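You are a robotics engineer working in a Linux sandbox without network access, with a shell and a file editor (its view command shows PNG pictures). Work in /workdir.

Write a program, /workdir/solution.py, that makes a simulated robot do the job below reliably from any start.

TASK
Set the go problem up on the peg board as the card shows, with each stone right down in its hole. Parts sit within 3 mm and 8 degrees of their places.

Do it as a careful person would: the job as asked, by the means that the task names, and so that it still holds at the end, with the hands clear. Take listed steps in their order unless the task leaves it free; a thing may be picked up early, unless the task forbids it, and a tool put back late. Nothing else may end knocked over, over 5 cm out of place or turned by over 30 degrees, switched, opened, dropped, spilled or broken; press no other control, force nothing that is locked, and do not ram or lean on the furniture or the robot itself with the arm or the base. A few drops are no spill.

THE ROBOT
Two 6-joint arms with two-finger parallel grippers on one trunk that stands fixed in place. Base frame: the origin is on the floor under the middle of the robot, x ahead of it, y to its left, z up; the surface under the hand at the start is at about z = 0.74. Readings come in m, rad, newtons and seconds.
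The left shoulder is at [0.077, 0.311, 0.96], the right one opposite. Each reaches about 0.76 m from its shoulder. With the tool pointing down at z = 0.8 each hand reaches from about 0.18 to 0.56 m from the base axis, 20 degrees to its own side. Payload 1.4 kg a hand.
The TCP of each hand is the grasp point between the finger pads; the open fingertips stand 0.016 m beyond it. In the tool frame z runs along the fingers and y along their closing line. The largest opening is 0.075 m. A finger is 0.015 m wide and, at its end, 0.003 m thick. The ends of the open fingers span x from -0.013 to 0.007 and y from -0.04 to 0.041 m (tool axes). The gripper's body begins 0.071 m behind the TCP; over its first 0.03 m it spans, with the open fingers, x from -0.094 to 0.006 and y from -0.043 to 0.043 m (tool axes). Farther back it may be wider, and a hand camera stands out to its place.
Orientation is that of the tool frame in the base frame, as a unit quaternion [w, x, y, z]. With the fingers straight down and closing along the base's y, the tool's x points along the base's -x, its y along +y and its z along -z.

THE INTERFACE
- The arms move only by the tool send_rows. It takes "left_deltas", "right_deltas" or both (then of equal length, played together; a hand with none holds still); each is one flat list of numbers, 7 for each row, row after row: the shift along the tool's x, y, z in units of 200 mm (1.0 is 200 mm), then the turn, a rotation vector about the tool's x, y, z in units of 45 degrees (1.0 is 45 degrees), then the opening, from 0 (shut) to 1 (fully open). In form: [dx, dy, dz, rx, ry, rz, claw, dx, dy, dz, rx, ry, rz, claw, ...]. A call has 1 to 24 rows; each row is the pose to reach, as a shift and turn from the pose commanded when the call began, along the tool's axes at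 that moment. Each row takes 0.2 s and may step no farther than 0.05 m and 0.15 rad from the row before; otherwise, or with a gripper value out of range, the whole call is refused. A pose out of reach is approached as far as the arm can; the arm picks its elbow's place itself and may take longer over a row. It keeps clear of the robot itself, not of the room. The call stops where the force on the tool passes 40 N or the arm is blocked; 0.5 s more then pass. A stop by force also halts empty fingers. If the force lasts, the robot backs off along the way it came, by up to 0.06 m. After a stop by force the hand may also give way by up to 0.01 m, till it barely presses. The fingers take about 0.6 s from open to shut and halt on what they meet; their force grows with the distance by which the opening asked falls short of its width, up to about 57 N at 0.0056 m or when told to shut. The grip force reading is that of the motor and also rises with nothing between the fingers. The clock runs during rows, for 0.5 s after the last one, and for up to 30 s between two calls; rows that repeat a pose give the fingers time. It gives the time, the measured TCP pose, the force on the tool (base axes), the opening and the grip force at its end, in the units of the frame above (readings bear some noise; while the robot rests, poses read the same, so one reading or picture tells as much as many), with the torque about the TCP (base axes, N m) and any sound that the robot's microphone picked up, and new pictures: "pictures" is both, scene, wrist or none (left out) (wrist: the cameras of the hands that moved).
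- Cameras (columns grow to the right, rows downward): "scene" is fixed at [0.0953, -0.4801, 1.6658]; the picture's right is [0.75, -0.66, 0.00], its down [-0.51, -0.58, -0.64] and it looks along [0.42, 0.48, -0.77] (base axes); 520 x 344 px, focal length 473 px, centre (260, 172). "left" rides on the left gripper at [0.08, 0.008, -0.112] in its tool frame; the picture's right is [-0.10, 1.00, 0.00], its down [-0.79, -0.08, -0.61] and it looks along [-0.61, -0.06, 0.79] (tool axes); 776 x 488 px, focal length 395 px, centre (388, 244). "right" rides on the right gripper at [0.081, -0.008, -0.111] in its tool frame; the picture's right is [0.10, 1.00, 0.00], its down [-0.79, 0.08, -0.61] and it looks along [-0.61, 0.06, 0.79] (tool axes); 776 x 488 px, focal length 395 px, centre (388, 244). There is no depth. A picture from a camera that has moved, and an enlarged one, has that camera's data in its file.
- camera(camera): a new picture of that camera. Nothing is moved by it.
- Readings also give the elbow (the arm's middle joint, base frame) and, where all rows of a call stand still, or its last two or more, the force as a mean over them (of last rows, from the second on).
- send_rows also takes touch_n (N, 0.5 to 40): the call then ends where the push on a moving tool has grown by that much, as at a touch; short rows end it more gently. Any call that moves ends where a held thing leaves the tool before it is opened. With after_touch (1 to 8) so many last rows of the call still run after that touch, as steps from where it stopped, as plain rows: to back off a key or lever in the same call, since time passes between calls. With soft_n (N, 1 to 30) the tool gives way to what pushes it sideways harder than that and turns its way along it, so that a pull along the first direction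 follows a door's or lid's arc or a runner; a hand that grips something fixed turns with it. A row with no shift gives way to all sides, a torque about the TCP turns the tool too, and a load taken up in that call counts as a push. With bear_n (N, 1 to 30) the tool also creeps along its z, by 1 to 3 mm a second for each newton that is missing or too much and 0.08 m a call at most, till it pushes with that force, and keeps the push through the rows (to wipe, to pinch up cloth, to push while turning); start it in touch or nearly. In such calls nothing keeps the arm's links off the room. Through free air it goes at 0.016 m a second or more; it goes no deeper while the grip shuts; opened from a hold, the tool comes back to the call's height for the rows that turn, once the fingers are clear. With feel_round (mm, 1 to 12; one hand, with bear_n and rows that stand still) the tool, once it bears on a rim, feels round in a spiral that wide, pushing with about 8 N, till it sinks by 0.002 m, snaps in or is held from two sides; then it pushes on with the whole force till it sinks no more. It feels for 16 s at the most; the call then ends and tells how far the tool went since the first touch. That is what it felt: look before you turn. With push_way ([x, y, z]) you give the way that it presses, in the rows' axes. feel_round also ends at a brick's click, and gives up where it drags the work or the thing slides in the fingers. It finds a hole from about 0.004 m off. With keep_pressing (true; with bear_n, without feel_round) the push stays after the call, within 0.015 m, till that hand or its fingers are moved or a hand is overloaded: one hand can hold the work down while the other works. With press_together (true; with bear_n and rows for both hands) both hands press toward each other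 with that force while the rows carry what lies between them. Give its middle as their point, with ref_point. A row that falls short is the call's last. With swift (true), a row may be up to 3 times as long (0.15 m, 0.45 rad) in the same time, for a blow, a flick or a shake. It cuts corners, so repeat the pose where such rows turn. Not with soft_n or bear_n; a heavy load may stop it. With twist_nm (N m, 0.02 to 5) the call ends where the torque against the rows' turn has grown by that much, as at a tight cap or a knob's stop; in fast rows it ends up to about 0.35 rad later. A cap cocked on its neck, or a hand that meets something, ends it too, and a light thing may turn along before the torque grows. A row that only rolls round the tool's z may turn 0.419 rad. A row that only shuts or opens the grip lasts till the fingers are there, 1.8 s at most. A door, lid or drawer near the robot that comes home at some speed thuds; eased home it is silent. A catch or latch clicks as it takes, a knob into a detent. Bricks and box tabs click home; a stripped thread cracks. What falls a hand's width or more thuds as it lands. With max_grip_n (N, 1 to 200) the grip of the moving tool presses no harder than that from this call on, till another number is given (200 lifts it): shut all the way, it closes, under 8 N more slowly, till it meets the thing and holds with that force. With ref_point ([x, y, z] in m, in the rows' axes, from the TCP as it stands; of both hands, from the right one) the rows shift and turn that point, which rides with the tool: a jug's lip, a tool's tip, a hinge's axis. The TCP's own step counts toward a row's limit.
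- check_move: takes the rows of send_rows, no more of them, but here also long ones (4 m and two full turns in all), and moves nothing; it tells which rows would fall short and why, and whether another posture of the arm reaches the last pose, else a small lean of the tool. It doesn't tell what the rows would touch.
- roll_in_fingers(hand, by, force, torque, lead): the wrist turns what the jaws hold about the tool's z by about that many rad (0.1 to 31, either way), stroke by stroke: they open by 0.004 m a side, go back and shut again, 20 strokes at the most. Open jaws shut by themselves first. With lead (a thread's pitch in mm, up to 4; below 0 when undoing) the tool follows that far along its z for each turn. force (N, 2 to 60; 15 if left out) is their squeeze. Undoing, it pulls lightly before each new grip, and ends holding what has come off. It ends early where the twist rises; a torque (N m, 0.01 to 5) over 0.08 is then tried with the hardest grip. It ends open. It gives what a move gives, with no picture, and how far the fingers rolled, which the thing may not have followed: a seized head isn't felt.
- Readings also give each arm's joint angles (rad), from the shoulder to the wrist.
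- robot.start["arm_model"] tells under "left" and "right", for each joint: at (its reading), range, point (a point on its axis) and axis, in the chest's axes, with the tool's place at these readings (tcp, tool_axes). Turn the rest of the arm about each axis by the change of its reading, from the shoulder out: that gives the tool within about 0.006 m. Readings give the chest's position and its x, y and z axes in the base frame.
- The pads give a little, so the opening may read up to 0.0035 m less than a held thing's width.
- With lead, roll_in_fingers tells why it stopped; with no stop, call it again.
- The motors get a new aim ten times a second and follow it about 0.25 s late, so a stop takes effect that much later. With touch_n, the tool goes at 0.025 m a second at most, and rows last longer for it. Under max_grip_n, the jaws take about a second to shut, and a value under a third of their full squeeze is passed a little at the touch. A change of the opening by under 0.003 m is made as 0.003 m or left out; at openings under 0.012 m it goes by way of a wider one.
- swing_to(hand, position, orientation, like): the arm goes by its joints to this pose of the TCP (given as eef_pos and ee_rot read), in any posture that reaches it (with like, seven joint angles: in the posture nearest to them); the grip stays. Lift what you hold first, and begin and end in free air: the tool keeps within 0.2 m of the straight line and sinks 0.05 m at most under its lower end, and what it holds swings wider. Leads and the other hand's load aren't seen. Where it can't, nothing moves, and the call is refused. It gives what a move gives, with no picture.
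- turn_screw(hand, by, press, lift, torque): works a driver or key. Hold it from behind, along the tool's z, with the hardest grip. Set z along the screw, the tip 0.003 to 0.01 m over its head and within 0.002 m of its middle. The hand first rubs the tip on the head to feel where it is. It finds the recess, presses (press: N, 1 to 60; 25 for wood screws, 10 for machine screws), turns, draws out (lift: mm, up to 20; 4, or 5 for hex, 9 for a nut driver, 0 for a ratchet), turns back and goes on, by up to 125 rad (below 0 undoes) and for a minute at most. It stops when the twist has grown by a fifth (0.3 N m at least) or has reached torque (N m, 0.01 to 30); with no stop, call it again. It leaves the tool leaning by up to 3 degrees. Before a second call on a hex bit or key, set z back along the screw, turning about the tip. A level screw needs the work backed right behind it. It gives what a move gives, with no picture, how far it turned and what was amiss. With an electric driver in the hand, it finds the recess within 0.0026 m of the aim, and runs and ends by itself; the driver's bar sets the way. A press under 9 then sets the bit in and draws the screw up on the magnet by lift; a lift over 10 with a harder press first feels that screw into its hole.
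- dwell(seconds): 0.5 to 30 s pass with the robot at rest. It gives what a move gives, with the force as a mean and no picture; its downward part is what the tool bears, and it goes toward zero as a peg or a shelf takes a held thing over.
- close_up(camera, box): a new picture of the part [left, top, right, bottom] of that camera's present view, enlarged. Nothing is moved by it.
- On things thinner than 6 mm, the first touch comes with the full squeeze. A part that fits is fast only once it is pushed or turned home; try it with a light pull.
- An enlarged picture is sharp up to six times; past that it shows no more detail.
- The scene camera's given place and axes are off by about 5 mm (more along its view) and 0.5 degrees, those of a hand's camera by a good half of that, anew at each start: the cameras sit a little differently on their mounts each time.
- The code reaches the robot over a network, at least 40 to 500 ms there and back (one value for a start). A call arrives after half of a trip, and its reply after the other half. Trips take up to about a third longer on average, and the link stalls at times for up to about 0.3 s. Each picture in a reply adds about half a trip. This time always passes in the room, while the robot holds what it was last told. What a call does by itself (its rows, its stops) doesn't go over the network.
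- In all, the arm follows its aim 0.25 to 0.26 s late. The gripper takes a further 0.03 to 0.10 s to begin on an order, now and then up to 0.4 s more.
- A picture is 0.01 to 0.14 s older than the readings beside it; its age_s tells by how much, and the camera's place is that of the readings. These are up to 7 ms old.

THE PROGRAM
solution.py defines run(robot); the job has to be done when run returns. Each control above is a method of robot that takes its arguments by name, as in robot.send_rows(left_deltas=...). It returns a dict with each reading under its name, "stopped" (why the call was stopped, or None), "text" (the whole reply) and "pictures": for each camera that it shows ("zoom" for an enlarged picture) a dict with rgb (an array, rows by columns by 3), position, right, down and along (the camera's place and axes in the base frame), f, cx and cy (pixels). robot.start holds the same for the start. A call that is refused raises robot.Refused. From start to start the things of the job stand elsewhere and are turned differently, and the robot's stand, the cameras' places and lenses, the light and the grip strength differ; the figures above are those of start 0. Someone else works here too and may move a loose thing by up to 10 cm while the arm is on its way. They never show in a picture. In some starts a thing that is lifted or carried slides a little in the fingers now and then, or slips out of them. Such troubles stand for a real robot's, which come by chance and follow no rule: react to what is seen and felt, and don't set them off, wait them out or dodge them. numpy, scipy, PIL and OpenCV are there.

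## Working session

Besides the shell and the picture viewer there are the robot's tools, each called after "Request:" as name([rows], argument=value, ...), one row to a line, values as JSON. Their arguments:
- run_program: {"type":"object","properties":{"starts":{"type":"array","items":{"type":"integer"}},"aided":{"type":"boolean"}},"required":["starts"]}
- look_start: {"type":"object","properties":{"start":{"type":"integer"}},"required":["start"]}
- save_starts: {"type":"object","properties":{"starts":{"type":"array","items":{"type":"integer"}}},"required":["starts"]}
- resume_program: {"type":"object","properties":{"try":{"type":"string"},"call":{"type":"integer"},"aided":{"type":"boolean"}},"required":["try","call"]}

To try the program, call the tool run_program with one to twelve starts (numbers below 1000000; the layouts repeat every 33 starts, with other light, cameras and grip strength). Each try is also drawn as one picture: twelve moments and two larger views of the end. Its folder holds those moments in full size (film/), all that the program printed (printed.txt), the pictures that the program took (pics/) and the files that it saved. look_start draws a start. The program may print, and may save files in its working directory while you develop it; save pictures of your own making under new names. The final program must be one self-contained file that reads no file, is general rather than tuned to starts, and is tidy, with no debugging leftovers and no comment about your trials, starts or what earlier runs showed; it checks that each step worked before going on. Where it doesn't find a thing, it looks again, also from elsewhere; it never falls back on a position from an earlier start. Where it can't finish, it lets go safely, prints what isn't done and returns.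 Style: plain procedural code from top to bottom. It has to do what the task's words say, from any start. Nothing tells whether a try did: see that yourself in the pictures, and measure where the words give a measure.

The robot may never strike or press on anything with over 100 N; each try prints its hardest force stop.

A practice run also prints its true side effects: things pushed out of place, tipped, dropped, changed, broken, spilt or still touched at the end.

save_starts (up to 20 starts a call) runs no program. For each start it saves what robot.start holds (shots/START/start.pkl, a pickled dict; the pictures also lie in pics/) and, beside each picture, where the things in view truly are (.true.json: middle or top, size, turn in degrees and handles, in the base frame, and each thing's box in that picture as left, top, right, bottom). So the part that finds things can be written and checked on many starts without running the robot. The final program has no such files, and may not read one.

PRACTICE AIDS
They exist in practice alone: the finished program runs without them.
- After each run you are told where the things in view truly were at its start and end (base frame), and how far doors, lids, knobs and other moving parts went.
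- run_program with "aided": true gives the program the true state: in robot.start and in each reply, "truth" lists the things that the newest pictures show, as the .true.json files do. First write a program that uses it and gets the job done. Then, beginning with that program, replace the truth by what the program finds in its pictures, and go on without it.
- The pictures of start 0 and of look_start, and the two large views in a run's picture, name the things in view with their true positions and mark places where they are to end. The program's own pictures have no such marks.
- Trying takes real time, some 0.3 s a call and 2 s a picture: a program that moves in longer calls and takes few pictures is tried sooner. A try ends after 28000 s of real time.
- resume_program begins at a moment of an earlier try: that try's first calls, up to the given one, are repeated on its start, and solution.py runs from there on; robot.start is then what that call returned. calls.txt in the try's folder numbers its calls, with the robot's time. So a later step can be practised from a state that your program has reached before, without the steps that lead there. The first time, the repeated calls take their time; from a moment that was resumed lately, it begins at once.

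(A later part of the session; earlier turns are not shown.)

```bash
cd /workdir; cat dev/p3.py
```

```text
# ---------------------------------------------------------------------------------------------- the card

def card_lines(view, pose, reach):
    """The offsets from the card's grid lines to the dark lines in the picture."""
    along = grid(np.arange(-3.5, 4), range(-4, 5), [0]) * CARD_PITCH
    points = placed(pose, np.r_[along, along[:, [1, 0, 2]]])
    ways = np.repeat(pose[1].T[:2], len(along), axis=0)
    pixels = project(view, points)
    normals = unit(project(view, points + MM * ways) - pixels)[:, ::-1] * [1, -1]
    line = pixels[:, None] + normals[:, None] * np.linspace(-reach, reach, 2 * int(reach) + 5)[:, None]
    left, middle, right = (sample(blurred(view["light"], 1.0), line + k * normals[:, None]) for k in (-4, 0, 4))
    offsets, depth = strongest(np.minimum(left, right) - middle, reach)
    return points, normals, offsets, np.minimum(depth / 0.06, 1) * sample(view["free"], pixels)


def read_card(arm, view):
    """Finds the card behind the board. Returns the colour, or None, of each point of its diagram that shows."""
    rim = np.array([(a, b, 0) for t in np.linspace(-0.85, 0.85, 9) for a, b in ((1, t), (t, 1), (t, -1))])
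    places = WORLD["board"][0] * [1, 1, 0] + grid(np.arange(0.12, 0.45, 0.008), np.arange(-0.15, 0.25, 0.005), [CARD_Z])
    wood, best = blurred(view["wood"], 1.5), (0.03, None)
    for heading in np.arange(-18, 19, 3) * DEG:
        R = about(2, heading) @ about(1, -CARD_SLOPE)
        inner, outer = (sample(wood, project(view, places[:, None] + rim @ R.T * (CARD_PANEL + k * MM))) for k in (-5, 5))
        score = np.clip(inner - outer, -0.15, 0.15).mean(1)
        best = max(best, (score.max(), (places[score.argmax()], R)), key=lambda entry: entry[0])
    if best[1] is None:
        return {}
    zoom = close_up(arm, view, best[1][0], 0.62)
    scale = zoom["f"] * MM / local(zoom["pose"], best[1][0])[2]
    pose = fit_body([zoom], best[1], card_lines, [20 * MM] * 3 + [3 * DEG] * 3, np.array([10, 8, 5, 3, 2]) * scale)
    points, _, offsets, weights = card_lines(zoom, pose, 4)
    missing = sample(zoom["free"], project(zoom, points)) - weights * (np.abs(offsets) < 2)
    if missing.reshape(2, 8, 9).sum(1).max() > 4 or weights.mean() < 0.5:
        return {}
    WORLD["card"] = pose
    nodes = grid(range(-4, 5), range(-4, 5), [0])
    discs, cells = (project(zoom, placed(pose, (nodes[:, None] + grid([-k, k], [-k, k], [0])) * CARD_PITCH)) for k in (0.16, 0.5))
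    shown = sample(zoom["free"], cells).min(1) > 0.9
    light, wood = (np.median(sample(blurred(zoom[key], 2), discs), 1) - np.median(sample(blurred(zoom[key], 2), cells), 1)
                   for key in ("light", "wood"))
    kinds = {"black": light < -0.6, "white": (light > 0) & (wood < -0.12), None: (np.abs(light) < 0.3) & (np.abs(wood) < 0.08)}
    return {(int(4 - y), int(x + 4)): kind for kind, fits in kinds.items() for x, y, _ in nodes[fits & shown]}


# --------------------------------------------------------------------------------------------- the racks

def solids():
    """The boxes of the board, the card and the racks, each with its pose."""
    bodies = [(WORLD["board"], BOARD_BOXES), (WORLD["card"], CARD_BOXES)] + [(rack, RACK_BOXES) for rack in WORLD["racks"]]
    return [(pose, box) for pose, boxes in bodies if pose is not None for box in boxes]


def unblocked(eyes, points):
    """Which lines of sight pass the board, the card and the racks."""
    clear = np.ones(len(points), bool)
    for pose, box in solids():
        t = (box[:, None] - local(pose, points)) / ((eyes - points) @ pose[1] + 1e-9)
        clear &= np.maximum(t.min(0).max(-1), 0.005) > np.minimum(t.max(0).min(-1), 1)
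    return clear


def in_sight(view, points):
    return (sample(view["free"], project(view, points)) > 0.9) & unblocked(view["pose"][0], points)


def level(points):
    """The height of what a stone would lie on at these places."""
    z = np.full(len(points), TABLE_Z)
    for pose, box in [(WORLD["board"], BOARD_BOXES[0])] + [(rack, RACK_BOXES[0]) for rack in WORLD["racks"]]:
        z[(np.abs(local(pose, points)[:, :2]) < box[1, :2]).all(1)] = pose[0][2]
    return z


def rack_edges(view, pose, reach):
    """The offsets from a rack's outline to where the wood ends in the picture."""
    corners = [placed(pose, box_corners(box)) for box in RACK_BOXES]
    outlines = [hull_outline(view, part, 4 * MM) for part in corners]
    points, normals = (np.concatenate(part) for part in zip(*outlines))
    pixels = project(view, points)
    covered = 1 - view["free"]
    for part in corners + [placed(WORLD["board"], box_corners(BOARD_BOXES[0]))]:
        paint_hull(covered, view, part, 1)
    offsets, contrast = strongest(-across(view["wood"], pixels, normals, reach, 1.5), reach)
    clear = (sample(covered, pixels + 3 * normals, 1.0) < 0.1) & (sample(view["free"], pixels) > 0.9)
    return points, normals, offsets, np.minimum(contrast / 0.12, 1) * clear


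def find_racks(views):
    """The poses of the racks that the views show."""
    WORLD["racks"] = []
    xs, ys = np.arange(0.18, 0.8, 2 * MM), np.arange(-0.6, 0.6, 2 * MM)
    places = grid(xs, ys, [RACK_Z])
    votes = np.zeros(len(places))
    for view in views:
        steep = np.flatnonzero(unit(view["pose"][0] - places)[:, 2] > 0.5)
        seen = steep[in_sight(view, places[steep] - 3 * MM * UP)]
        votes[seen] += np.where(sample(view["wood"], project(view, places[seen])) > WOODEN, 1, -1)
    mask = cv2.morphologyEx((votes > 0).astype(np.uint8).reshape(len(xs), len(ys)), cv2.MORPH_OPEN, np.ones((3, 3)))
    count, labels = cv2.connectedComponents(mask)
    racks = []
    for label in range(1, count):
        middle, sides, angle = cv2.minAreaRect((places[labels.ravel() == label, :2] / MM).astype(np.float32))
        if 150 < max(sides) < 230 and 70 < min(sides) < 130:
            pose = np.r_[np.array(middle) * MM, RACK_Z], about(2, (angle + 90 * (sides[1] > sides[0])) * DEG)
            near = [view for view in views if np.linalg.norm(view["pose"][0] - pose[0]) < 0.45]
            racks.append(fit_body(near, pose, rack_edges, [10 * MM, 10 * MM, 1e-6, 1e-6, 1e-6, 5 * DEG], (12, 8, 5, 4)))
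    return racks


# -------------------------------------------------------------------------------------------- the stones

def with_axis(centre, axis):
    """A stone's pose; its z runs from the peg to the head."""
    side = unit(np.cross(UP, axis) + [0, 1e-6, 0])
    return centre, np.array([np.cross(side, axis), side, axis]).T


def tilt_of(pose):
    return np.arccos(np.clip(pose[1][2, 2], -1, 1))


def resting_height(tilt):
    """How high a stone's middle is over what it lies on."""
    profile = np.r_[HEAD, PEG]
    return (profile[:, 0] * np.sin(tilt) - profile[:, 1] * np.cos(tilt)).max()


def profile_edges(profile, eye, spacing):
    """The visible edges of a convex body of revolution, in its own frame: points, tangents and weights."""
    distance, bearing = np.hypot(eye[0], eye[1]), np.arctan2(eye[1], eye[0])
    steps = np.diff(profile, axis=0)
    normals = unit(steps[:, ::-1] * [1, -1])
    # A band of the surface faces the eye where the cosine of the angle round the axis is above its limit.
    limits = ((normals * profile[:-1]).sum(1) - normals[:, 1] * eye[2]) / np.maximum(normals[:, 0] * distance, 1e-9)
    edges = []
    for k, (radius, height) in enumerate(profile[1:-1], 1):
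        count = int(2 * np.pi * radius / spacing)
        for angle in (np.arange(count) + 0.5) * 2 * np.pi / count:
            facing = int(np.cos(angle) > limits[k - 1]) + int(np.cos(angle) > limits[k])
            sharp = normals[k - 1] @ normals[k] < 0.8
            if facing == 1 or facing == 2 and sharp:
                edges.append((radius, height, angle, 0, 0, 1, 1 if facing == 1 else 0.2))
    for k in np.flatnonzero(np.abs(limits) < 1):
        count = int(np.linalg.norm(steps[k]) * distance / np.linalg.norm(eye) / spacing + 0.5)
        edges += [(*(profile[k] + steps[k] * (i + 0.5) / count), side * np.arccos(limits[k]), *steps[k], 0, 1)
                  for i in range(count) for side in (-1, 1)]
    radius, height, angle, outward, upward, around, weights = np.array(edges).reshape(-1, 7).T
    cos, sin = np.cos(angle + bearing), np.sin(angle + bearing)
    return np.c_[radius * cos, radius * sin, height], unit(np.c_[outward * cos - around * sin, outward * sin + around * cos, upward]), weights


def stone_outline(view, pose, spacing):
    """The points on a stone's edges that the camera sees, their normals in the picture and their weights."""
    eye, parts = local(pose, view["pose"][0]), []
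    for profile, other in ((HEAD, PEG), (PEG, HEAD)):
        points, tangents, weights = profile_edges(profile, eye, spacing)
        toward = points[:, None] + unit(eye - points)[:, None] * np.arange(0.5, 20, 0.7)[:, None] * MM
        wall = other[other[:, 0] > 0]
        hidden = (np.hypot(toward[..., 0], toward[..., 1]) < np.interp(toward[..., 2], wall[:, 1], wall[:, 0], 0, 0)).any(1)
        parts.append(np.c_[points, tangents, weights][~hidden])
    parts = np.concatenate(parts)
    points = placed(pose, parts[:, :3])
    normals = unit(project(view, points + 0.1 * MM * parts[:, 3:6] @ pose[1].T) - project(view, points))[:, ::-1] * [1, -1]
    return points, normals, parts[:, 6] * in_sight(view, points)


def edge_strength(view, pixels, normals):
    """How clearly, from 0 to 1, the picture has an edge with these normals at these pixels."""
    if "slopes" not in view:
        sigma = np.clip(view["f"] / 1100, 0.7, 1.5)
        both = blurred(view["rgb"] @ np.float32([[1 / 3, 1], [1 / 3, 0], [1 / 3, -1]]), sigma)
        brightness = blurred(both[..., 0], 7 * sigma)[..., None] + 8
        view["slopes"] = np.dstack(np.gradient(both, axis=(1, 0))) * np.float32(2.5 * np.hypot(sigma, 0.8)) / brightness
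    slopes = sample(view["slopes"], pixels)
    x, y = slopes[..., :2], slopes[..., 2:]
    normal, running = (np.linalg.norm(a * x + b * y, axis=-1) for a, b in
                         ((normals[..., :1], normals[..., 1:]), (normals[..., 1:], -normals[..., :1])))
    clear = np.maximum(normal - 1.5 * running, 0)
    return clear / (clear + 0.07)


def stone_edges(view, pose, reach):
    """The offsets from a stone's outline to the edges in the picture."""
    points, normals, weights = stone_outline(view, pose, 0.7 * MM)
    line = project(view, points)[:, None] + normals[:, None] * np.linspace(-reach, reach, 2 * int(reach) + 5)[:, None]
    strength = edge_strength(view, line, normals[:, None])
    offsets, peak = strongest((strength / (1 - strength)) ** 0.7, reach)
    return points, normals, offsets, weights * np.minimum(peak, 1.5) ** 2 / 2


def stone_match(view, pose):
    """How much of a stone's outline lies on edges, less a share for all that should, and how much should."""
    points, normals, weights = stone_outline(view, pose, 0.7 * MM)
    slack = max(0.15 * MM * pixels_per_metre(view, pose[0]), 0.5)
    line = project(view, points)[:, None] + normals[:, None] * np.array([-slack, 0, slack])[:, None]
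    return weights @ (edge_strength(view, line, normals[:, None]).max(1) - 0.3), weights.sum()


def pixels_per_metre(view, point):
    return view["f"] / local(view["pose"], point)[2]


def slide_outline(view, pose, reach):
    """Slides a stone across the line of sight to where its outline fits roughly. Returns the fit and the new middle."""
    scale = pixels_per_metre(view, pose[0]) * 0.5 * MM
    if "patch" not in view or np.abs((project(view, pose[0]) - view["patch"][0]) / scale - 80).max() > 30:
        corner = project(view, pose[0]) - 80 * scale
        pixels = corner + grid(range(320), range(320)).reshape(320, 320, 2) * scale / 2
        ways = np.arange(8) * np.pi / 8
        maps = [edge_strength(view, pixels, np.array([np.cos(way), np.sin(way)])) for way in ways]
        view["patch"] = corner, scale, np.array([blurred(cv2.dilate(m.astype(np.float32), np.ones((5, 5))), 2)[::2, ::2] for m in maps])
    corner, scale, maps = view["patch"]
    points, normals, weights = stone_outline(view, pose, 1.5 * MM)
    shifts = grid(*[range(-int(reach / 0.5 / MM), int(reach / 0.5 / MM) + 1)] * 2).astype(int)
    cells = np.clip(np.round((project(view, points) - corner) / scale).astype(int)[:, None] + shifts, 0, 159)
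    ways = np.round(np.arctan2(normals[:, 1], normals[:, 0]) * 8 / np.pi).astype(int) % 8
    fits = weights @ (maps[ways[:, None], cells[..., 0], cells[..., 1]] - 0.35)
    ray = rays(view, project(view, pose[0]) + shifts[fits.argmax()] * scale)
    return fits.max(), view["pose"][0] + ray * local(view["pose"], pose[0])[2]


def fit_stone(view, pose, shift, twist, slack, expected=None):
    """Fits a stone to one view, from within about the slack. It may well be off by that shift and twist."""
    reaches = np.maximum(np.array([1, 0.7, 0.5, 0.35, 0.3]) * slack * pixels_per_metre(view, pose[0]), 1.5)
    return fit_body([view], pose, stone_edges, [*np.broadcast_to(shift, 3), twist, twist, twist], reaches, expected=expected)


def all_axes(count):
    heights, angles = 1 - 2 * np.arange(count) / (count - 1), np.arange(count) * np.pi * (3 - 5 ** 0.5)
    return np.c_[np.sqrt(1 - heights ** 2) * np.cos(angles), np.sqrt(1 - heights ** 2) * np.sin(angles), heights]


def shifted(view, by):
    return dict(view, pose=(view["pose"][0] + by, view["pose"][1]))


def all_holes():
    """The mouths of the holes in the board and the racks, and for those of the board their column and row."""
    holes = [(column, row) for column in range(9) for row in range(9)]
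    mouths = [hole_place(hole) for hole in holes] + [mouth for rack in WORLD["racks"] for mouth in placed(rack, RACK_HOLES)]
    return np.array(mouths), holes + [None] * (len(mouths) - len(holes))


def nearest_hole(place):
    mouths, holes = all_holes()
    k = np.linalg.norm((mouths - place)[:, :2], axis=1).argmin()
    return mouths[k], holes[k]


def colour_of(views, centre):
    """Black or white, by the head's brightness against its surroundings."""
    angles = np.arange(24) * np.pi / 12
    ratios = []
    for view in views:
        circle = np.c_[np.cos(angles), np.sin(angles), 0 * angles] @ view["pose"][1].T * MM
        inside, outside = (np.concatenate([centre + radius * circle for radius in radii]) for radii in ((2, 4, 6), (13, 17)))
        inside, outside = inside[in_sight(view, inside)], outside[sample(view["free"], project(view, outside)) > 0.9]
        if len(inside) > 30 and len(outside) > 8:
            ratios.append(np.median(sample(view["light"], project(view, inside))) - np.median(sample(view["light"], project(view, outside))))
    return None if not ratios else "black" if np.median(ratios) < -0.35 else "white"


def resting_stone(views, place):
    """How a stone near the place lies, from several close views. Returns its pose and how well it matches."""
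    floors = set(level(place + grid([-0.005, 0.005], [-0.005, 0.005], [0])))
    ways = [(axis, floor + resting_height(np.arccos(axis[2]))) for floor in floors for axis in all_axes(260)]
    if max(floors) > TABLE_Z:
        ways += [(axis, max(floors) + height * MM) for axis in all_axes(260)[:8] for height in (5, 9, 12)]
    guesses = []
    for axis, height in ways:
        fit, middle = slide_outline(views[0], with_axis(at_height(views[0], project(views[0], place), height), axis), 7 * MM)
        middle = at_height(views[0], project(views[0], middle), height)
        others = [slide_outline(view, with_axis(middle, axis), 3 * MM) for view in views[1:]]
        guesses.append((fit + sum(other[0] for other in others), axis, [middle] + [other[1] for other in others]))
    results = []
    for _ in range(5):
        _, axis, middles = max(guesses, key=lambda guess: guess[0])
        guesses = [guess for guess in guesses if guess[1] @ axis < np.cos(22 * DEG) or abs(guess[2][0][2] - middles[0][2]) > 13 * MM]
        pose = with_axis(middles[0], axis)
        for slack in (1.5 * MM, 0.8 * MM):
            middles = [fit_stone(view, (middle, pose[1]), 1.5 * MM, 3 * DEG, slack)[0] for view, middle in zip(views, middles)]
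            together = [shifted(view, pose[0] - middle) for view, middle in zip(views, middles)]
            reach = slack * pixels_per_metre(views[0], pose[0])
            pose = fit_body(together, pose, stone_edges, [0.1 * MM] * 3 + [10 * DEG] * 3, reach * np.array([1, 0.7, 0.5]))
        fit, size = np.sum([stone_match(view, pose) for view in together], axis=0)
        rests = np.abs(RESTING_TILTS - tilt_of(pose)).min() < 6 * DEG
        results.append((fit + 4 * rests, fit / max(size, 60), with_axis(crossing(views, middles), pose[1][:, 2])))
    _, match, pose = max(results, key=lambda result: result[0])
    return pose, match


def crossing(views, points):
    """The place that best fits points which each view knows well across its line of sight and less well along it."""
    ways = [unit(point - view["pose"][0]) for view, point in zip(views, points)]
    trust = [np.eye(3) - 0.8 * np.outer(way, way) for way in ways]
    return np.linalg.solve(sum(trust), sum(A @ point for A, point in zip(trust, points)))


def blob_scores(view, places):
    """How much it looks like a stone's head at these places (no wood inside, an edge all round), and which show whole."""
    ray = unit(places - view["pose"][0])
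    side = unit(np.cross(ray, view["pose"][1][:, 1]))
    middles = project(view, places)
    a, b = (project(view, places + MM * way) - middles for way in (side, np.cross(ray, side)))
    angles = np.arange(14)[:, None] * np.pi / 7
    spokes = a[:, None] * np.cos(angles) + b[:, None] * np.sin(angles)
    colour = blurred(np.dstack([view["light"], 1.5 * view["wood"], view["free"]]), 0.7)
    rings = np.array([sample(colour, middles[:, None] + radius * spokes) for radius in (4, 6.5, 9, 11.5, 14)])
    steps = np.linalg.norm(np.diff(rings[..., :2], axis=0), axis=-1)
    edges = np.maximum(steps[1:3].max(0) - 0.5 * np.minimum(steps[0], steps[3]), 0)
    edges = np.sort(edges / (edges + 0.1), axis=1)[:, :10].mean(1)
    return edges * (rings[0, ..., 1].mean(1) < 1.5 * WOODEN), rings[:4, ..., 2].min(axis=(0, 2)) > 0.9


def stone_places(views):
    """Where the views suggest a stone, the clearest first."""
    xs, ys = np.arange(0.18, 0.78, 2 * MM), np.arange(-0.62, 0.62, 2 * MM)
    places = grid(xs, ys, [0])
    floor = level(places)
    places[:, 2] = floor + np.where(floor > TABLE_Z, 8, 13) * MM
    sums, weights = np.zeros((2, len(xs), len(ys)), np.float32)
    for view in views:
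        toward = view["pose"][0] - places
        quality = np.clip(toward[:, 2] / (toward ** 2).sum(1) - 1.6, 0, 2)
        seen = np.flatnonzero(quality)
        seen = seen[in_sight(view, places[seen])]
        scores, weight = np.zeros((2, len(places)), np.float32)
        scores[seen], weight[seen] = blob_scores(view, places[seen])
        scores, weight = (scores * weight).reshape(sums.shape), (weight * quality).reshape(sums.shape)
        sums += weight * blurred(cv2.dilate(scores, np.ones((3, 3))), 0.7)
        weights += weight
    scores = sums / (weights + 0.2)
    peaks = np.flatnonzero((scores == cv2.dilate(scores, np.ones((13, 13)))) & (scores > 0.3))
    return [(places[k], scores.flat[k]) for k in peaks[np.argsort(-scores.flat[peaks])]]
```

```bash
cd /workdir; cat dev/p4.py
```

```text
# ----------------------------------------------------------------------------------------- keeping clear

def gripper_points():
    """Points on the shut gripper's surface in the tool frame, and which way each moves as it opens."""
    points = []
    for z in np.r_[16, 14.8, np.arange(12, -9, -3), np.arange(-12, -58, -7.5)] * MM:
        back, front, inner, outer = (np.interp(-z, -FINGER[:, 0], FINGER[:, k]) for k in range(1, 5))
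        points.append(grid(np.linspace(back, front, 6), [-outer, -inner - 1e-6, inner + 1e-6, outer], [z]))
    fingers = np.concatenate(points)
    rest = np.r_[grid(np.linspace(-94, 6, 7), np.linspace(-56, 56, 7), [-57, -100]) * MM,
                 [0.085, 0, -0.12] + 0.03 * all_axes(30), WRIST + 0.05 * all_axes(20)]
    return np.r_[fingers, rest], np.r_[np.sign(fingers) * [0, 0.5, 0], 0 * rest]


def clearances(poses, gaps, but=None):
    """For tool poses, how far the gripper stays from the table, from each box and from each stone."""
    shut, opens = gripper_points()
    points = poses[0][:, None] + (shut + np.reshape(gaps, (-1, 1, 1)) * opens) @ poses[1].transpose(0, 2, 1)
    distances = [points[..., 2] - TABLE_Z]
    for pose, box in solids():
        beyond = np.abs(local(pose, points) - box.mean(0)) - np.ptp(box, axis=0) / 2
        distances.append(np.linalg.norm(np.maximum(beyond, 0), axis=-1) + np.minimum(beyond.max(-1), 0))
    for stone in WORLD["stones"]:
        if stone is not but and np.linalg.norm(poses[0] - stone["pose"][0], axis=1).min() < 0.17:
            for along, radius in [(0, 9.8)] if stone["seated"] else [(0, 9.8), (-9, 3.5), (-13.5, 3.2)]:
                off = points - placed(stone["pose"], along * MM * UP)
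                distances.append(np.sqrt(off[..., 0] ** 2 + off[..., 1] ** 2 + np.maximum(off[..., 2], 0) ** 2) - radius * MM)
    doubt = 0.04 * np.maximum(np.linalg.norm(shut - FINGER[0, 0] * UP, axis=1) - 0.015, 0)
    return np.array([(distance - doubt).min(1) for distance in distances])


def reach_costs(arm, poses):
    """What it costs the arm to take up tool poses and to rise from them; infinite out of its reach."""
    above = poses[0] + np.maximum(CARRY_Z + 0.03 - poses[0][:, 2:], 0) * UP, poses[1]
    room = np.minimum(joint_room(arm, motor_joints(arm, poses)), joint_room(arm, motor_joints(arm, above)))
    return np.where(room > 0.06, 3 * np.maximum(0.4 - room, 0) ** 2, np.inf)


def best_pose(arm, poses, costs, gaps, but=None):
    """The least cost among the tool poses that the arm reaches and that keep clear, and that pose's number."""
    costs, gaps = costs + reach_costs(arm, poses), np.broadcast_to(gaps, len(poses[0]))
    order, best = np.argsort(costs), (np.inf, None)
    for first in range(0, len(order), 40):
        part = order[first:first + 40]
        part = part[costs[part] < best[0] - 0.03]
        if not len(part):
            break
        room = clearances((poses[0][part], poses[1][part]), gaps[part], but)
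        total = costs[part] + np.where(room.min(0) > 0, (np.maximum(1 - room / (4 * MM), 0) ** 3).sum(0), np.inf)
        if total.min() < best[0]:
            best = total.min(), part[total.argmin()]
    return best


def height_over_things(arm, q):
    """How far the lowest point of the gripper, or of the stone in it, is over the height for travelling."""
    points = gripper_points()[0]
    if arm["held"]:
        points = np.r_[points, placed(arm["held"]["pose"], np.r_[9.8 * MM * all_axes(20), [-PEG_TIP * UP]])]
    p, R = true_pose(arm, q)
    return (p[..., 2:] + R[..., 2, :] @ points.T).min(-1) - CARRY_Z


def straight(arm, q, shift):
    """Waypoints that shift the tool along a straight line."""
    p, R = true_pose(arm, q)
    parts = np.linspace(0, 1, int(np.linalg.norm(shift) / (8 * MM)) + 2)[1:, None]
    return list(np.clip(motor_joints(arm, (p + parts * shift, R)), JOINT_MIN, JOINT_MAX))


def rise(arm, q):
    return straight(arm, q, max(-height_over_things(arm, q), 0) * UP)


def travel(arm, goal, opening=None):
    """Goes up, over everything on the table and down to the joint angles, arriving from the usual side."""
    up, down = rise(arm, arm["aim"]), rise(arm, goal - RUN_UP)[::-1]
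    for via in ([], [np.r_[(up[-1][0] + goal[0]) / 2, PARKED[1:]]]):
        corners = [up[-1], *via, down[0]]
        path = np.concatenate([np.linspace(a, b, int(np.abs(b - a).max() / 0.1) + 2)[1:] for a, b in zip(corners, corners[1:])])
        for _ in range(3):
            reach = np.linalg.norm((true_pose(arm, path)[0] - arm["base"])[:, :2], axis=1)
            path[:, 1] -= np.maximum(-height_over_things(arm, path), 0) / reach
        if len(path) < 3 or clearances(true_pose(arm, path[:-1]), arm["opening"]).min() > 3 * MM:
            break
    if height_over_things(arm, arm["aim"]) < -2 * MM:
        move(arm, up, step=0.012)
    send(arm, path_rows(arm, path, 0.045) + path_rows(dict(arm, aim=path[-1]), down[1:] + [goal - RUN_UP] * 2 + [goal] * 2, 0.012), opening)


def settle(arm, goal, onward=(), **options):
    """Backs off a little and comes to nearby joint angles from the usual side."""
    move(arm, [goal - RUN_UP] * 2 + [goal, *onward], step=0.008, rest=1, **options)


def park(arm):
    if np.abs(arm["aim"] - PARKED * [arm["side"], 1, 1, 1, 1, 1]).max() > 0.01:
        travel(arm, PARKED * [arm["side"], 1, 1, 1, 1, 1])


def use(arm):
    """Gets the other arm out of this one's way."""
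    for other in ARMS.values():
        if other is not arm:
            park(other)
    return arm


# -------------------------------------------------------------------------------------------- viewpoints

def viewpoints(arm, point, distances):
    """Tool poses that show the point above the fingertips, and their lines of sight."""
    heading, slant, distance = grid(np.arange(0, 360, 15) * DEG, np.arange(-20, 46, 8) * DEG, distances).T
    R = tool_turn(heading, slant)
    sight = R @ arm["mount"][1] @ unit(np.array([0, -0.27, 1]))
    poses = point - distance[:, None] * sight - R @ arm["mount"][0], R
    high = height_over_things(arm, motor_joints(arm, poses)) > -8 * MM
    return (poses[0][high], R[high]), sight[high]


def view_of(arm, point, distances, costs):
    """Looks at the point from the reachable viewpoint of least costs(lines of sight). Returns None if there is none."""
    poses, sights = viewpoints(arm, point, distances)
    detour = 0.05 * np.abs(motor_joints(arm, poses) - arm["aim"]).max(1)
    k = best_pose(arm, poses, costs(sights) + detour, IDLE_OPENING)[1]
    if k is None:
        return None
    travel(use(arm), motor_joints(arm, (poses[0][k], poses[1][k])), IDLE_OPENING)
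    return look(arm)


def nearer_arms(point):
    return sorted(ARMS.values(), key=lambda arm: np.linalg.norm(arm["base"] - point))


def new_stone(colour, pose):
    """A stone at rest: down in a hole if it is seen there, else on what lies under it."""
    mouth, hole = nearest_hole(pose[0])
    if tilt_of(pose) < 8 * DEG and np.linalg.norm((pose[0] - mouth)[:2]) < 6 * MM and pose[0][2] < mouth[2] + SEATED + 3 * MM:
        return {"colour": colour, "pose": (mouth + SEATED * UP, np.eye(3)), "seated": True, "hole": hole}
    height = level(pose[0][None])[0] + resting_height(tilt_of(pose))
    if abs(pose[0][2] - height) < 5 * MM and (height < BOARD_Z or tilt_of(pose) > 30 * DEG):
        pose = np.r_[pose[0][:2], height], pose[1]
    return {"colour": colour, "pose": pose, "seated": False, "hole": None}


def inspect(place):
    """Looks closely at the place from three sides. Returns the stone that is there, or None."""
    arm, views = nearer_arms(place)[0], []
    around = place + 6 * MM * all_axes(12) * [1, 1, 0.5]

    def costs(sights):
        hidden = 1 - np.mean([unblocked(point - 0.2 * sights, np.tile(point, (len(sights), 1))) for point in around], axis=0)
        alike = [sights @ unit(place - view["pose"][0]) for view in views] or [-sights[:, 2]]
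        return 3 * hidden + 2 * (np.max(alike, axis=0) if views else -alike[0]) + 4 * np.maximum(sights[:, 2] + 0.68, 0)

    for _ in range(3):
        view = view_of(arm, place, [0.19, 0.22, 0.27], costs)
        if view is None:
            return None
        views.append(close_up(arm, view, place, 0.09))
    pose, match = resting_stone(views, place)
    colour = colour_of(views, pose[0])
    return new_stone(colour, pose) if match > 0.28 and colour else None


def seated_stone(views, place):
    """The stone that sits in the hole at this place, if the wide views show it clearly so; else None."""
    pose = nearest_hole(place)[0] + SEATED * UP, np.eye(3)
    if np.linalg.norm((pose[0] - place)[:2]) > 7 * MM:
        return None
    views = [view for view in views if in_sight(view, pose[0] + 10 * MM * all_axes(12) * [1, 1, 0.3]).all()]
    views = sorted(views, key=lambda view: np.linalg.norm(view["pose"][0] - pose[0]))[:3]
    matches = []
    for view in views:
        found = fit_stone(view, (slide_outline(view, pose, 3 * MM)[1], pose[1]), 0.3 * MM, 0.01 * DEG, MM)
        matches.append(np.divide(*stone_match(view, found)))
    colour = colour_of(views, pose[0])
    return new_stone(colour, pose) if colour and np.mean(matches) > 0.38 else None


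def survey(widely):
    """Looks the table over and notes the racks and all stones afresh. Each degree of widely looks farther and anew."""
    targets = WORLD["board"][0] + np.r_[grid([-0.09, 0.07], [-0.31, -0.18, -0.06, 0.06, 0.18, 0.31], [0])]
    if widely:
        targets = np.r_[targets, grid([0.27], np.arange(-0.45, 0.5, 0.15), [TABLE_Z]), grid([0.4, 0.55], [-0.5, 0.5], [TABLE_Z]),
                        grid([0.68], [-0.4, -0.2, 0.2, 0.4], [TABLE_Z])]
    lean = about(2, 2.4 * WORLD["surveys"]) @ [0.25 * (WORLD["surveys"] > 0), 0, -1]
    WORLD["surveys"] += 1
    board, views = WORLD["board"], []
    for target in sorted(targets, key=lambda point: (nearer_arms(point)[0]["side"], np.round(point[0], 1), point[1] * (-1) ** round(point[0] * 10))):
        views.append(view_of(nearer_arms(target)[0], target, [0.27, 0.3], lambda sights: -sights @ lean))
    if WORLD["board"] is not board:
        return survey(widely)
    views = [view for view in views if view]
    WORLD["racks"] = find_racks(views)
    places = [place for place, score in stone_places(views) if score > (0.47, 0.47, 0.41, 0.36)[min(widely, 3)]][:30]
    seated = [seated_stone(views, place) for place in places]
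    WORLD["stones"] = [stone for stone in seated if stone]
    for place in sorted((place for place, stone in zip(places, seated) if not stone), key=lambda place: place[1]):
        note(inspect(place))


def note(stone):
    """Adds a stone to the known ones, in the place of any that was thought to be there."""
    if stone:
        WORLD["stones"] = [known for known in WORLD["stones"] if np.linalg.norm(known["pose"][0] - stone["pose"][0]) > 11 * MM] + [stone]


# ---------------------------------------------------------------------------------------------- planning

def lean_in_hand(held):
    """The slant that the tool has when the stone in it is upright, and how askew the stone is between the fingers."""
    axis = held[1][:, 2]
    return np.arctan2(-axis[0], -axis[2]), abs(np.arcsin(axis[1]))


def hold_point(lean):
    """Where the stone's middle should be in the tool frame: deep enough, yet so that the fingertips clear the board."""
    x = 1.5 * MM * np.clip(lean / (20 * DEG), -1, 1)
    depth = (SEATED - 1.3 * MM - (5.6 * MM - np.abs(x)) * np.abs(np.sin(lean))) / np.maximum(np.cos(lean), 0.1)
    upright = np.abs(lean) < 43 * DEG
    return np.stack([x * upright, 0 * x, FINGER[0, 0] - np.where(upright, depth, 5 * MM)], -1)


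def holding(stones, held):
    """The tool poses that put the held stone at these poses."""
    R = stones[1] @ held[1].T
    return stones[0] - R @ held[0], R


def plan_setting(arm, held, hole, but=None):
    """The cost of setting a stone, held so, in the hole, and the stone's pose and the opening to let it go with."""
    spin, gaps = grid(np.arange(0, 360, 7.5) * DEG, [26 * MM, 22 * MM]).T
    stones = np.tile(hole_place(hole) + SEATED * UP, (len(spin), 1)), WORLD["board"][1] @ about(2, spin)
    p, R = holding(stones, held)
    mouths = all_holes()[0][:81]
    taken = [stone["pose"][0] for stone in WORLD["stones"] if stone is not but] + [stones[0][0]]
    mouths = mouths[cKDTree(taken).query(mouths)[0] > 15 * MM]
    seen = (mouths - (p + 15 * MM * UP + R @ arm["mount"][0])[:, None]) @ R @ arm["mount"][1]
    pixels = project(dict(arm["lens"], pose=(np.zeros(3), np.eye(3))), seen)
    rings = ((sample(arm["free"], pixels) > 0.9) & (np.linalg.norm(seen, axis=-1) < 0.26)).sum(1)
    costs = 0.1 * np.maximum(20 - rings, 0) + 0.15 * (gaps < 25 * MM) + 0.02 * RANDOM.random(len(spin))
    cost, k = best_pose(arm, (p, R), costs, gaps, but)
    return (cost, None, None) if k is None else (cost, (stones[0][k], stones[1][k]), gaps[k])


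def spare_holes():
    """Free holes that the problem leaves empty, those first that both arms reach best."""
    used = np.array([hole_place(hole) for hole in WORLD["wanted"]] + [stone["pose"][0] for stone in WORLD["stones"]])
    mouths, holes = all_holes()
    room = cKDTree(used).query(mouths[:81])[0]
    far = np.max([np.linalg.norm((mouths[:81] - arm["base"])[:, :2], axis=1) for arm in ARMS.values()], axis=0)
    return [holes[k] for k in np.argsort(far + 0.04 * (room < 35 * MM)) if room[k] > 27 * MM]


def plan_laying(arm, held):
    """A pose on free table for the held stone, as near upright as can be and handy for the next grip."""
    spots = grid(np.arange(0.27, 0.43, 0.035), arm["side"] * np.arange(-0.04, 0.3, 0.06), [TABLE_Z + 0.01])
    room = clearances((spots + 0.02 * UP, np.tile(DOWN, (len(spots), 1, 1))), 0.02)[1:].min(0)
    edge = np.min([(np.abs(local(pose, spots) - box.mean(0)) - np.ptp(box, axis=0) / 2).max(1) for pose, box in solids()], axis=0)
    spots = spots[(edge > 0.045) & (room > 0.02)]
    spot, azimuth, way, spin = grid(range(len(spots)), np.arange(0, 360, 15) * DEG, range(3), np.arange(0, 360, 10) * DEG).T
    tilts = RESTING_TILTS[1:4]
    R = about(2, azimuth) @ about(1, tilts[way.astype(int)]) @ about(2, spin)
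    centres = np.c_[spots[spot.astype(int), :2], TABLE_Z + np.array([resting_height(tilt) for tilt in tilts])[way.astype(int)]]
    p, tool = holding((centres, R), held)
    costs = np.array([0, 1, 1.2])[way.astype(int)] + 0.2 * (np.arccos(-tool[:, 2, 2]) / (35 * DEG)) ** 4 + 6 * tool[:, 2, 1] ** 2
    costs += reach_costs(arm, (centres, tool_turn(azimuth, -33 * DEG))) + 0.3 * np.linalg.norm(centres - [0.33, 0.1 * arm["side"], TABLE_Z], axis=1)
    for _ in range(12):
        k = best_pose(arm, (p, tool), np.where(costs < 3, costs, np.inf), 28 * MM)[1]
        if k is None:
            break
        again = centres[k][None] - FINGER[0, 0] * UP @ tool_turn(azimuth[k], -33 * DEG).T, tool_turn(azimuth[k:k + 1], -33 * DEG)
        if clearances(again, 28 * MM)[1:].min() > 8 * MM:
            return centres[k], R[k]
        costs[(spot == spot[k]) & (np.abs(azimuth - azimuth[k]) < 20 * DEG)] = np.inf
    raise Trouble("no free place to lay a stone down")


def plan_grip(arm, stone, hole):
    """The best grip on a stone that is bound for the hole: its cost, the tool's pose in the stone's frame, the opening."""
    pose = stone["pose"]
    leans = np.arange(-177.5, 180, 5) * DEG
    steps = np.select([np.abs(leans) < 93 * DEG, np.abs(leans) < 159 * DEG], [1.6, 2.6], 3.6) + 0.4 * (np.abs(leans) > 126 * DEG)
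    if stone["seated"]:
        steps[:] = np.inf
    for k in np.flatnonzero((leans > (0 if stone["seated"] else LEAST_LEAN)) & (leans < 43 * DEG)):
        held = inverse((-tool_turn(0, leans[k]) @ hold_point(leans[k]), tool_turn(0, leans[k])))
        onward = min(plan_setting(arm, held, hole, stone)[0], np.inf if stone["hole"] else 1.6)
        steps[k] = min(steps[k], onward + 0.25 * ((leans[k] - 22 * DEG) / (20 * DEG)) ** 2)
    # Square grips, across the head's straight side.
    spin, k, gaps, higher = grid(np.arange(0, 360, 10) * DEG, range(len(leans)), [26 * MM, 22 * MM], [0, 2 * MM]).T
    k = k.astype(int)
    R, holds = tool_turn(spin, leans[k]), hold_point(leans[k]) + higher[:, None] * UP
    costs = steps[k] + 0.3 * (gaps < 25 * MM) + np.where(holds[:, 2] > 14.9 * MM, np.inf, 0.3 * (higher > 0))
    # Rough grips from any side, only to move the stone to free table.
    if not stone["seated"]:
        heading, slant, margin, depth = grid(np.arange(0, 360, 10) * DEG, np.arange(-10, 41, 10) * DEG, [7 * MM, 3 * MM], [6 * MM, 3 * MM]).T
        rough = pose[1].T @ tool_turn(heading, slant)
        profile, along = np.r_[HEAD, PEG], rough[:, 2:, 1]
        left, right = ((profile[:, 0] * np.sqrt(1 - along ** 2) + side * profile[:, 1] * along).max(1) for side in (1, -1))
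        R, gaps = np.r_[R, rough], np.r_[gaps, left + right + margin]
        holds = np.r_[holds, np.c_[0 * depth, (right - left) / 2, FINGER[0, 0] - depth]]
        costs = np.r_[costs, 4.5 + 0.3 * (margin < 5 * MM) + 0.3 * (depth < 5 * MM)]
    offsets = -np.einsum("nij,nj->ni", R, holds)
    p, tool = placed(pose, offsets), pose[1] @ R
    slant = np.arccos(np.clip(-tool[:, 2, 2], -1, 1))
    costs += np.where((slant < 46 * DEG) & (np.abs(tool[:, 2, 1]) < 0.4), 0.15 * (slant / (35 * DEG)) ** 4 + 3 * tool[:, 2, 1] ** 2, np.inf)
    eyes = p + 0.04 * UP + tool @ arm["mount"][0]
    hidden = 1 - np.mean([unblocked(eyes, np.tile(point, (len(p), 1))) for point in pose[0] + all_axes(8) * [6 * MM, 6 * MM, 3 * MM]], axis=0)
    cost, k = best_pose(arm, (p, tool), costs + 2.5 * hidden ** 2 + 0.05 * RANDOM.random(len(p)), gaps, stone)
    return (cost, None, None) if k is None else (cost, (offsets[k], R[k]), gaps[k])
```

```bash
cd /workdir; cat dev/p5.py
```

```text
# ------------------------------------------------------------------------------------------ moving stones

def trim_of(arm, view):
    """What has to be added to the model's joint angles for the arm to get there, as seen from this view."""
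    return arm["aim"] - motor_joints(arm, tool_in(arm, view))


def along_sight(view, point, z):
    """The shift along the line of sight that takes the point to the height z."""
    return at_height(view, project(view, point), z) - point


def refind(arm, stone, slack):
    """Looks at a resting stone and updates its pose. Returns the view."""
    centre, R = stone["pose"]
    view = close_up(arm, look(arm), centre, 0.07)
    pose = slide_outline(view, stone["pose"], slack)[1], R
    for reach in (1.5 * MM, 0.5 * MM):
        pose = fit_stone(view, pose, 4 * MM, 0.01 * DEG if stone["seated"] else 3 * DEG, reach)
    fit, size = stone_match(view, pose)
    log('refind',stone['colour'],'match %.2f size %.0f'%(fit/max(size,1),size),'off',(pose[0]-centre)/MM,'axis %.1f'%(np.arccos(min(1,pose[1][:,2]@R[:,2]))/DEG),'B' if view['on_board'] is not None else '-',LAST[0])  # DEV
    if fit < 0.27 * max(size, 45) or pose[1][:, 2] @ R[:, 2] < np.cos(12 * DEG) or abs(pose[0][2] - centre[2]) > 7 * MM:
        raise Trouble(f"a {stone['colour']} stone is not where it was")
    stone["pose"] = pose[0] + along_sight(view, pose[0], centre[2]) * (0.6 if view["on_board"] is None else 1), R
    return view


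def see_held(arm):
    """Looks at the stone in the fingers and updates its pose in the tool frame. Returns the view."""
    held, view = arm["held"], look(arm)
    tool = tool_in(arm, view)
    expected = compose(tool, held["pose"])
    view = close_up(arm, view, expected[0] - 4 * MM * expected[1][:, 2], 0.055)
    best = -np.inf, 0, None
    for axes in ([expected[1][:, 2]], all_axes(260)):
        guesses = [(*slide_outline(view, with_axis(expected[0], axis), 7 * MM), axis) for axis in axes]
        for _, centre, axis in sorted(guesses, key=lambda guess: -guess[0])[:5]:
            pose = centre, turn(np.cross(expected[1][:, 2], axis)) @ expected[1] if len(axes) == 1 else with_axis(centre, axis)[1]
            for reach in (2 * MM, 0.8 * MM, 0.4 * MM):
                pose = fit_stone(view, pose, 4 * MM, 8 * DEG, reach)
            best = max(best, (*stone_match(view, pose), pose), key=lambda result: result[0])
        if best[0] > 0.42 * max(best[1], 60):
            break
    fit, size, pose = best
    new = compose(inverse(tool), (pose[0] + held["depth"] * unit(pose[0] - view["pose"][0]), pose[1]))
    log('held',held['colour'],'match %.2f size %.0f'%(fit/max(size,1),size),'at',new[0]/MM,'lean',np.array(lean_in_hand(new))/DEG,'gap %.1f'%(arm['gap']/MM),'full' if len(axes)>1 else '',LAST[0])  # DEV
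    if fit < 0.27 * max(size, 45) or np.linalg.norm(new[0] - 12 * MM * UP) > 15 * MM:
        raise Trouble("no stone shows between the fingers")
    held["pose"] = new
    return view


def pick(arm, stone, grip, gap):
    """Takes hold of the stone with the tool at the pose grip in the stone's frame, and lifts it."""
    goal = motor_joints(arm, compose(stone["pose"], grip))
    travel(use(arm), rise(arm, goal)[-1], gap)
    view = refind(arm, stone, 9 * MM)
    for _ in range(4):
        goal = motor_joints(arm, compose(stone["pose"], grip)) + trim_of(arm, view)
        above = rise(arm, goal)[::-1]
        if height_over_things(arm, arm["aim"]) < -10 * MM:
            move(arm, rise(arm, arm["aim"]), step=0.012)
        settle(arm, above[0], above[1:-2])
        move(arm, above[-2:] + [goal], step=0.005, rest=1)
        view = refind(arm, stone, 4 * MM)
        tool = tool_in(arm, view)
        miss = compose(stone["pose"], grip)[0] - tool[0]
        log('grip miss',(miss@tool[1])/MM,'z %.1f'%(miss[2]/MM),'read-aim',(pose_at(arm['base'],arm['read'])[0]-pose_at(arm['base'],arm['aim'])[0])/MM)  # DEV
        if abs(miss[2]) < 1.3 * MM and np.all(np.abs(miss @ tool[1]) < [2 * MM, 1.5 * MM, 2.5 * MM]):
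            break
    else:
        raise Trouble("the fingers did not get to the stone")
    send(arm, [arm["aim"]] * 4, 0.008)
    WORLD["stones"] = [other for other in WORLD["stones"] if other is not stone]
    if not 11 * MM < arm["gap"] < 27 * MM:
        raise Trouble("the fingers shut on nothing")
    centre, R = compose(inverse(tool), stone["pose"])
    arm["held"] = {"colour": stone["colour"], "pose": (centre * [1, 0, 1], R), "depth": 0.0}
    log('shut gap %.1f'%(arm['gap']/MM),'expect',centre/MM,np.array(lean_in_hand((centre,R)))/DEG)  # DEV
    up = rise(arm, arm["aim"])
    move(arm, up + up[-1:], step=0.005)
    see_held(arm)


def let_go(arm, gap):
    """Opens the fingers and rises clear of the stone."""
    arm["held"] = None
    send(arm, [arm["aim"]] * 3, gap)
    move(arm, rise(arm, arm["aim"]), step=0.008)


def joints_for(arm, pose, height):
    """The model's joint angles that hold the stone so high over the pose."""
    return motor_joints(arm, holding((pose[0] + height * UP, pose[1]), arm["held"]["pose"]))


def set_in(arm, hole):
    """Sets the held stone in the hole and checks that it sits right down."""
    held, hover, board = arm["held"], PEG_TIP - SEATED + 4 * MM, None
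    for attempt in range(10):
        if WORLD["board"] is not board:
            board = WORLD["board"]
            _, seat, gap = plan_setting(arm, held["pose"], hole)
            if seat is None:
                return False
            travel(arm, joints_for(arm, seat, hover + 8 * MM))
        view = see_held(arm)
        if view["on_board"] is None:
            board = None
        if WORLD["board"] is not board:
            continue
        now, trim = compose(tool_in(arm, view), held["pose"]), trim_of(arm, view)
        seat = seat[0], turn(np.cross(now[1][:, 2], UP)) @ now[1]
        miss = placed(now, -PEG_TIP * UP) - hole_place(hole)
        log('hover miss',miss/MM,'tilt %.1f'%(tilt_of(now)/DEG),'trim',trim/DEG)  # DEV
        if np.linalg.norm(miss[:2]) > 0.6 * MM or tilt_of(now) > 2.5 * DEG or miss[2] > 7 * MM:
            settle(arm, joints_for(arm, seat, hover) + trim)
            continue
        before = tool_in(arm, view)[0]
        depth = miss[2] + PEG_TIP - SEATED
        for part in (miss[2] + 6 * MM, depth - miss[2] - 5.5 * MM):
            rep = move(arm, straight(arm, arm["aim"], -part * UP), step=0.002, rest=1)
            view = see_held(arm)
            now = compose(tool_in(arm, view), held["pose"])
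            miss = placed(now, -PEG_TIP * UP) - hole_place(hole)
            log('down',miss/MM,'tilt %.1f'%(tilt_of(now)/DEG),'tool',(tool_in(arm,view)[0]-before)/MM,'F',rep[arm['name']+'_force'],'read-aim',(pose_at(arm['base'],arm['read'])[0]-pose_at(arm['base'],arm['aim'])[0])/MM)  # DEV
            if miss[2] > -3 * MM:
                break
        else:
            let_go(arm, gap)
            stone = new_stone(held["colour"], seat)
            settle(arm, arm["aim"])
            note(stone)
            refind(arm, stone, 4 * MM)
            return True
        settle(arm, joints_for(arm, seat, hover) + trim)
    return False


def lay_down(arm):
    """Lays the held stone on free table and looks how it has come to lie."""
    pose = plan_laying(arm, arm["held"]["pose"])
    log('lay at',pose[0],'tilt %.0f'%(tilt_of(pose)/DEG))  # DEV
    travel(arm, joints_for(arm, pose, 20 * MM))
    view = see_held(arm)
    now = compose(tool_in(arm, view), arm["held"]["pose"])
    drop = now[0][2] - TABLE_Z - resting_height(tilt_of(now))
    move(arm, straight(arm, arm["aim"], -drop * UP), step=0.004, rest=1)
    let_go(arm, arm["gap"] + 10 * MM)
    stone = inspect(now[0] - drop * UP)
    if stone is None:
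        raise Trouble("a stone that was laid down is not there")
    note(stone)


def put_away(arm, hole):
    """Brings the held stone a step nearer to the hole: into it, into a spare hole, or onto the table."""
    lean, askew = lean_in_hand(arm["held"]["pose"])
    if LEAST_LEAN - 8 * DEG < lean < 48 * DEG and askew < 20 * DEG:
        if any(set_in(arm, place) for place in [hole] + spare_holes()[:3]):
            return
    lay_down(arm)


# ------------------------------------------------------------------------------------------------ the job

def sight_board(arm, place, heading, slant):
    """Looks at the board from about this pose and fits the arms anew. Returns the worst misfit."""
    pose = np.array(place), tool_turn(heading * DEG * arm["side"], slant * DEG)
    while joint_room(arm, motor_joints(arm, pose)) < 0.1 and np.linalg.norm((arm["base"] - pose[0])[:2]) > 0.25:
        pose[0][:2] += 0.01 * unit((arm["base"] - pose[0])[:2])
    tips = arm["fingertips"] is None and len(arm["sightings"]) >= 3
    travel(use(arm), motor_joints(arm, pose), FULL_OPENING if tips else IDLE_OPENING)
    view = look(arm)
    if tips:
        find_fingertips(arm, view)
    if view["on_board"] is None:
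        return 0.0
    if WORLD["board"] is None:
        move_board(compose(view["pose"], inverse(view["on_board"])))
    balance_colours(arm, view)
    arm["sightings"].append((arm["aim"], view["on_board"]))
    return fit_arms()


def calibrate(robot):
    """Finds the board and the errors of both arms. It begins anew if the sightings disagree, as when the board is moved."""
    for attempt in range(4):
        WORLD.update(board=None, calibrated=False)
        for name, arm in ARMS.items():
            arm.update({key: value for key, value in new_arm(robot, name).items() if key in CALIBRATED})
        misfit = 0.0
        for arm in ARMS.values():
            for x, y, z in ((0.4, 0.12, 0.9), (0.44, 0.02, 0.88), (0.36, 0.2, 0.9), (0.34, 0, 0.88)):
                if WORLD["board"] is None:
                    sight_board(arm, (x, y * arm["side"], z), -25, 5)
            for x, y, z, heading, slant in CALIBRATION_VIEWS:
                if WORLD["board"] is not None and misfit < 5:
                    misfit = sight_board(arm, WORLD["board"][0] + [x, y * arm["side"], z], heading, slant)
            log(arm['name'],'misfit %.1f'%misfit,len(arm['sightings']),'joint',arm['joint_error']/DEG,'tips',arm['fingertips'] is not None,WORLD['board'] and WORLD['board'][0])  # DEV
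        if misfit < 5 and all(len(arm["sightings"]) >= 5 and arm["fingertips"] is not None for arm in ARMS.values()):
            break
    else:
        raise Trouble("the board was not found")
    WORLD["calibrated"] = True
    for arm in ARMS.values():
        picture = robot.start["pictures"][arm["name"]]
        arm["lens"] = lens_of(picture)
        arm["free"] = free_mask(arm, arm["lens"], picture["rgb"].shape[:2], 30 * MM)


def read_problem():
    """Reads the card from as many sides as it takes to see every point of its diagram."""
    points = {}
    for height, aside, heading, slant in ((0.93, 0.1, 10, 63), (0.95, 0.16, 12, 68), (0.93, 0.02, 15, 66), (0.97, 0.2, 0, 55)):
        for arm in list(ARMS.values())[::-1]:
            place = [min(WORLD["board"][0][0] - 0.13, 0.42), WORLD["board"][0][1] + aside * arm["side"], height]
            q = motor_joints(arm, (np.array(place), tool_turn(heading * DEG * arm["side"], slant * DEG)))
            if joint_room(arm, q) > 0.05:
                travel(use(arm), q, IDLE_OPENING)
                points.update(read_card(arm, look(arm)))
            if len(points) == 81:
                return {hole: colour for hole, colour in sorted(points.items()) if colour}
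    raise Trouble("the card could not be read")


def open_holes():
    """The holes of the problem that lack their stone."""
    set_up = {stone["hole"]: stone["colour"] for stone in WORLD["stones"]}
    return [hole for hole, colour in WORLD["wanted"].items() if set_up.get(hole) != colour]


def next_move():
    """The arm, stone, grip, opening and hole for the next move, or None."""
    spare = [stone for stone in WORLD["stones"] if WORLD["wanted"].get(stone["hole"]) != stone["colour"]]

    def urgency(stone):
        failures = sum(np.linalg.norm(place - stone["pose"][0]) < 15 * MM for place in WORLD["failures"])
        in_rack = stone["seated"] and not stone["hole"]
        return failures, in_rack, not stone["hole"], np.linalg.norm(stone["pose"][0] - WORLD["last_place"])

    for stone in sorted(spare, key=urgency):
        others = [other["pose"][0] for other in WORLD["stones"] if other is not stone] + [np.zeros(3)]
        holes = [hole for hole in open_holes() if WORLD["wanted"][hole] == stone["colour"]
                 and np.linalg.norm(others - hole_place(hole), axis=1).min() > 24 * MM]
        for hole in holes:
            plans = [(*plan_grip(arm, stone, hole), arm) for arm in ARMS.values()
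                     if np.linalg.norm((arm["base"] - stone["pose"][0])[:2]) < 0.72]
            cost, grip, gap, arm = min(plans, key=lambda plan: plan[0], default=(np.inf, None, None, None))
            if cost < np.inf:
                log('PLAN',stone['colour'],stone['pose'][0],'tilt %.0f'%(tilt_of(stone['pose'])/DEG),'->',hole_name(hole),arm['name'],'cost %.2f'%cost,'lean',np.array(lean_in_hand(inverse(grip)))/DEG,'gap %.0f'%(gap/MM))  # DEV
                return arm, stone, grip, gap, hole
            if not stone["hole"]:
                break
    return None


def recover(arm):
    """Puts down or lets go of whatever is in the fingers and rises."""
    try:
        if arm["held"] and arm["gap"] > 11 * MM:
            lay_down(arm)
    except Trouble as trouble:
        print(trouble)
    let_go(arm, max(arm["gap"] + 6 * MM, 24 * MM) if arm["held"] or arm["gap"] < 11 * MM else arm["opening"])


def set_problem_up():
    """Moves stones till a fresh look over the table finds nothing more to do."""
    survey(0)
    fresh, searches = True, 0
    for _ in range(MOST_MOVES):
        log('stones',' '.join(s['colour'][0]+(hole_name(s['hole']) if s['hole'] else 'R' if s['seated'] else '%.0f'%(tilt_of(s['pose'])/DEG)) for s in WORLD['stones']),'racks',len(WORLD['racks']))  # DEV
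        step = next_move()
        if step is None:
            if fresh and not open_holes() or searches > 3:
                return
            searches += bool(open_holes())
            survey(searches)
            fresh = True
            continue
        arm, stone, grip, gap, hole = step
        place, fresh = stone["pose"][0], False
        try:
            pick(arm, stone, grip, gap)
            put_away(arm, hole)
        except Trouble as trouble:
            print(trouble)
            log('TROUBLE',trouble)  # DEV
            WORLD["failures"].append(place)
            recover(arm)
            survey(0)
        WORLD["last_place"] = true_pose(arm, arm["aim"])[0]


def run(robot):
    WORLD.update(board=None, calibrated=False, card=None, racks=[], stones=[], wanted={}, failures=[], surveys=0,
                 last_place=np.zeros(3))
    ARMS.update({name: new_arm(robot, name) for name in ("left", "right")})
    try:
        calibrate(robot)
        WORLD["wanted"] = read_problem()
        set_problem_up()
    except Trouble as trouble:
        print(trouble)
    for arm in ARMS.values():
        park(arm)
    missing = open_holes()
    print("not set: " + " ".join(map(hole_name, missing)) if missing else "the problem is set up")
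```

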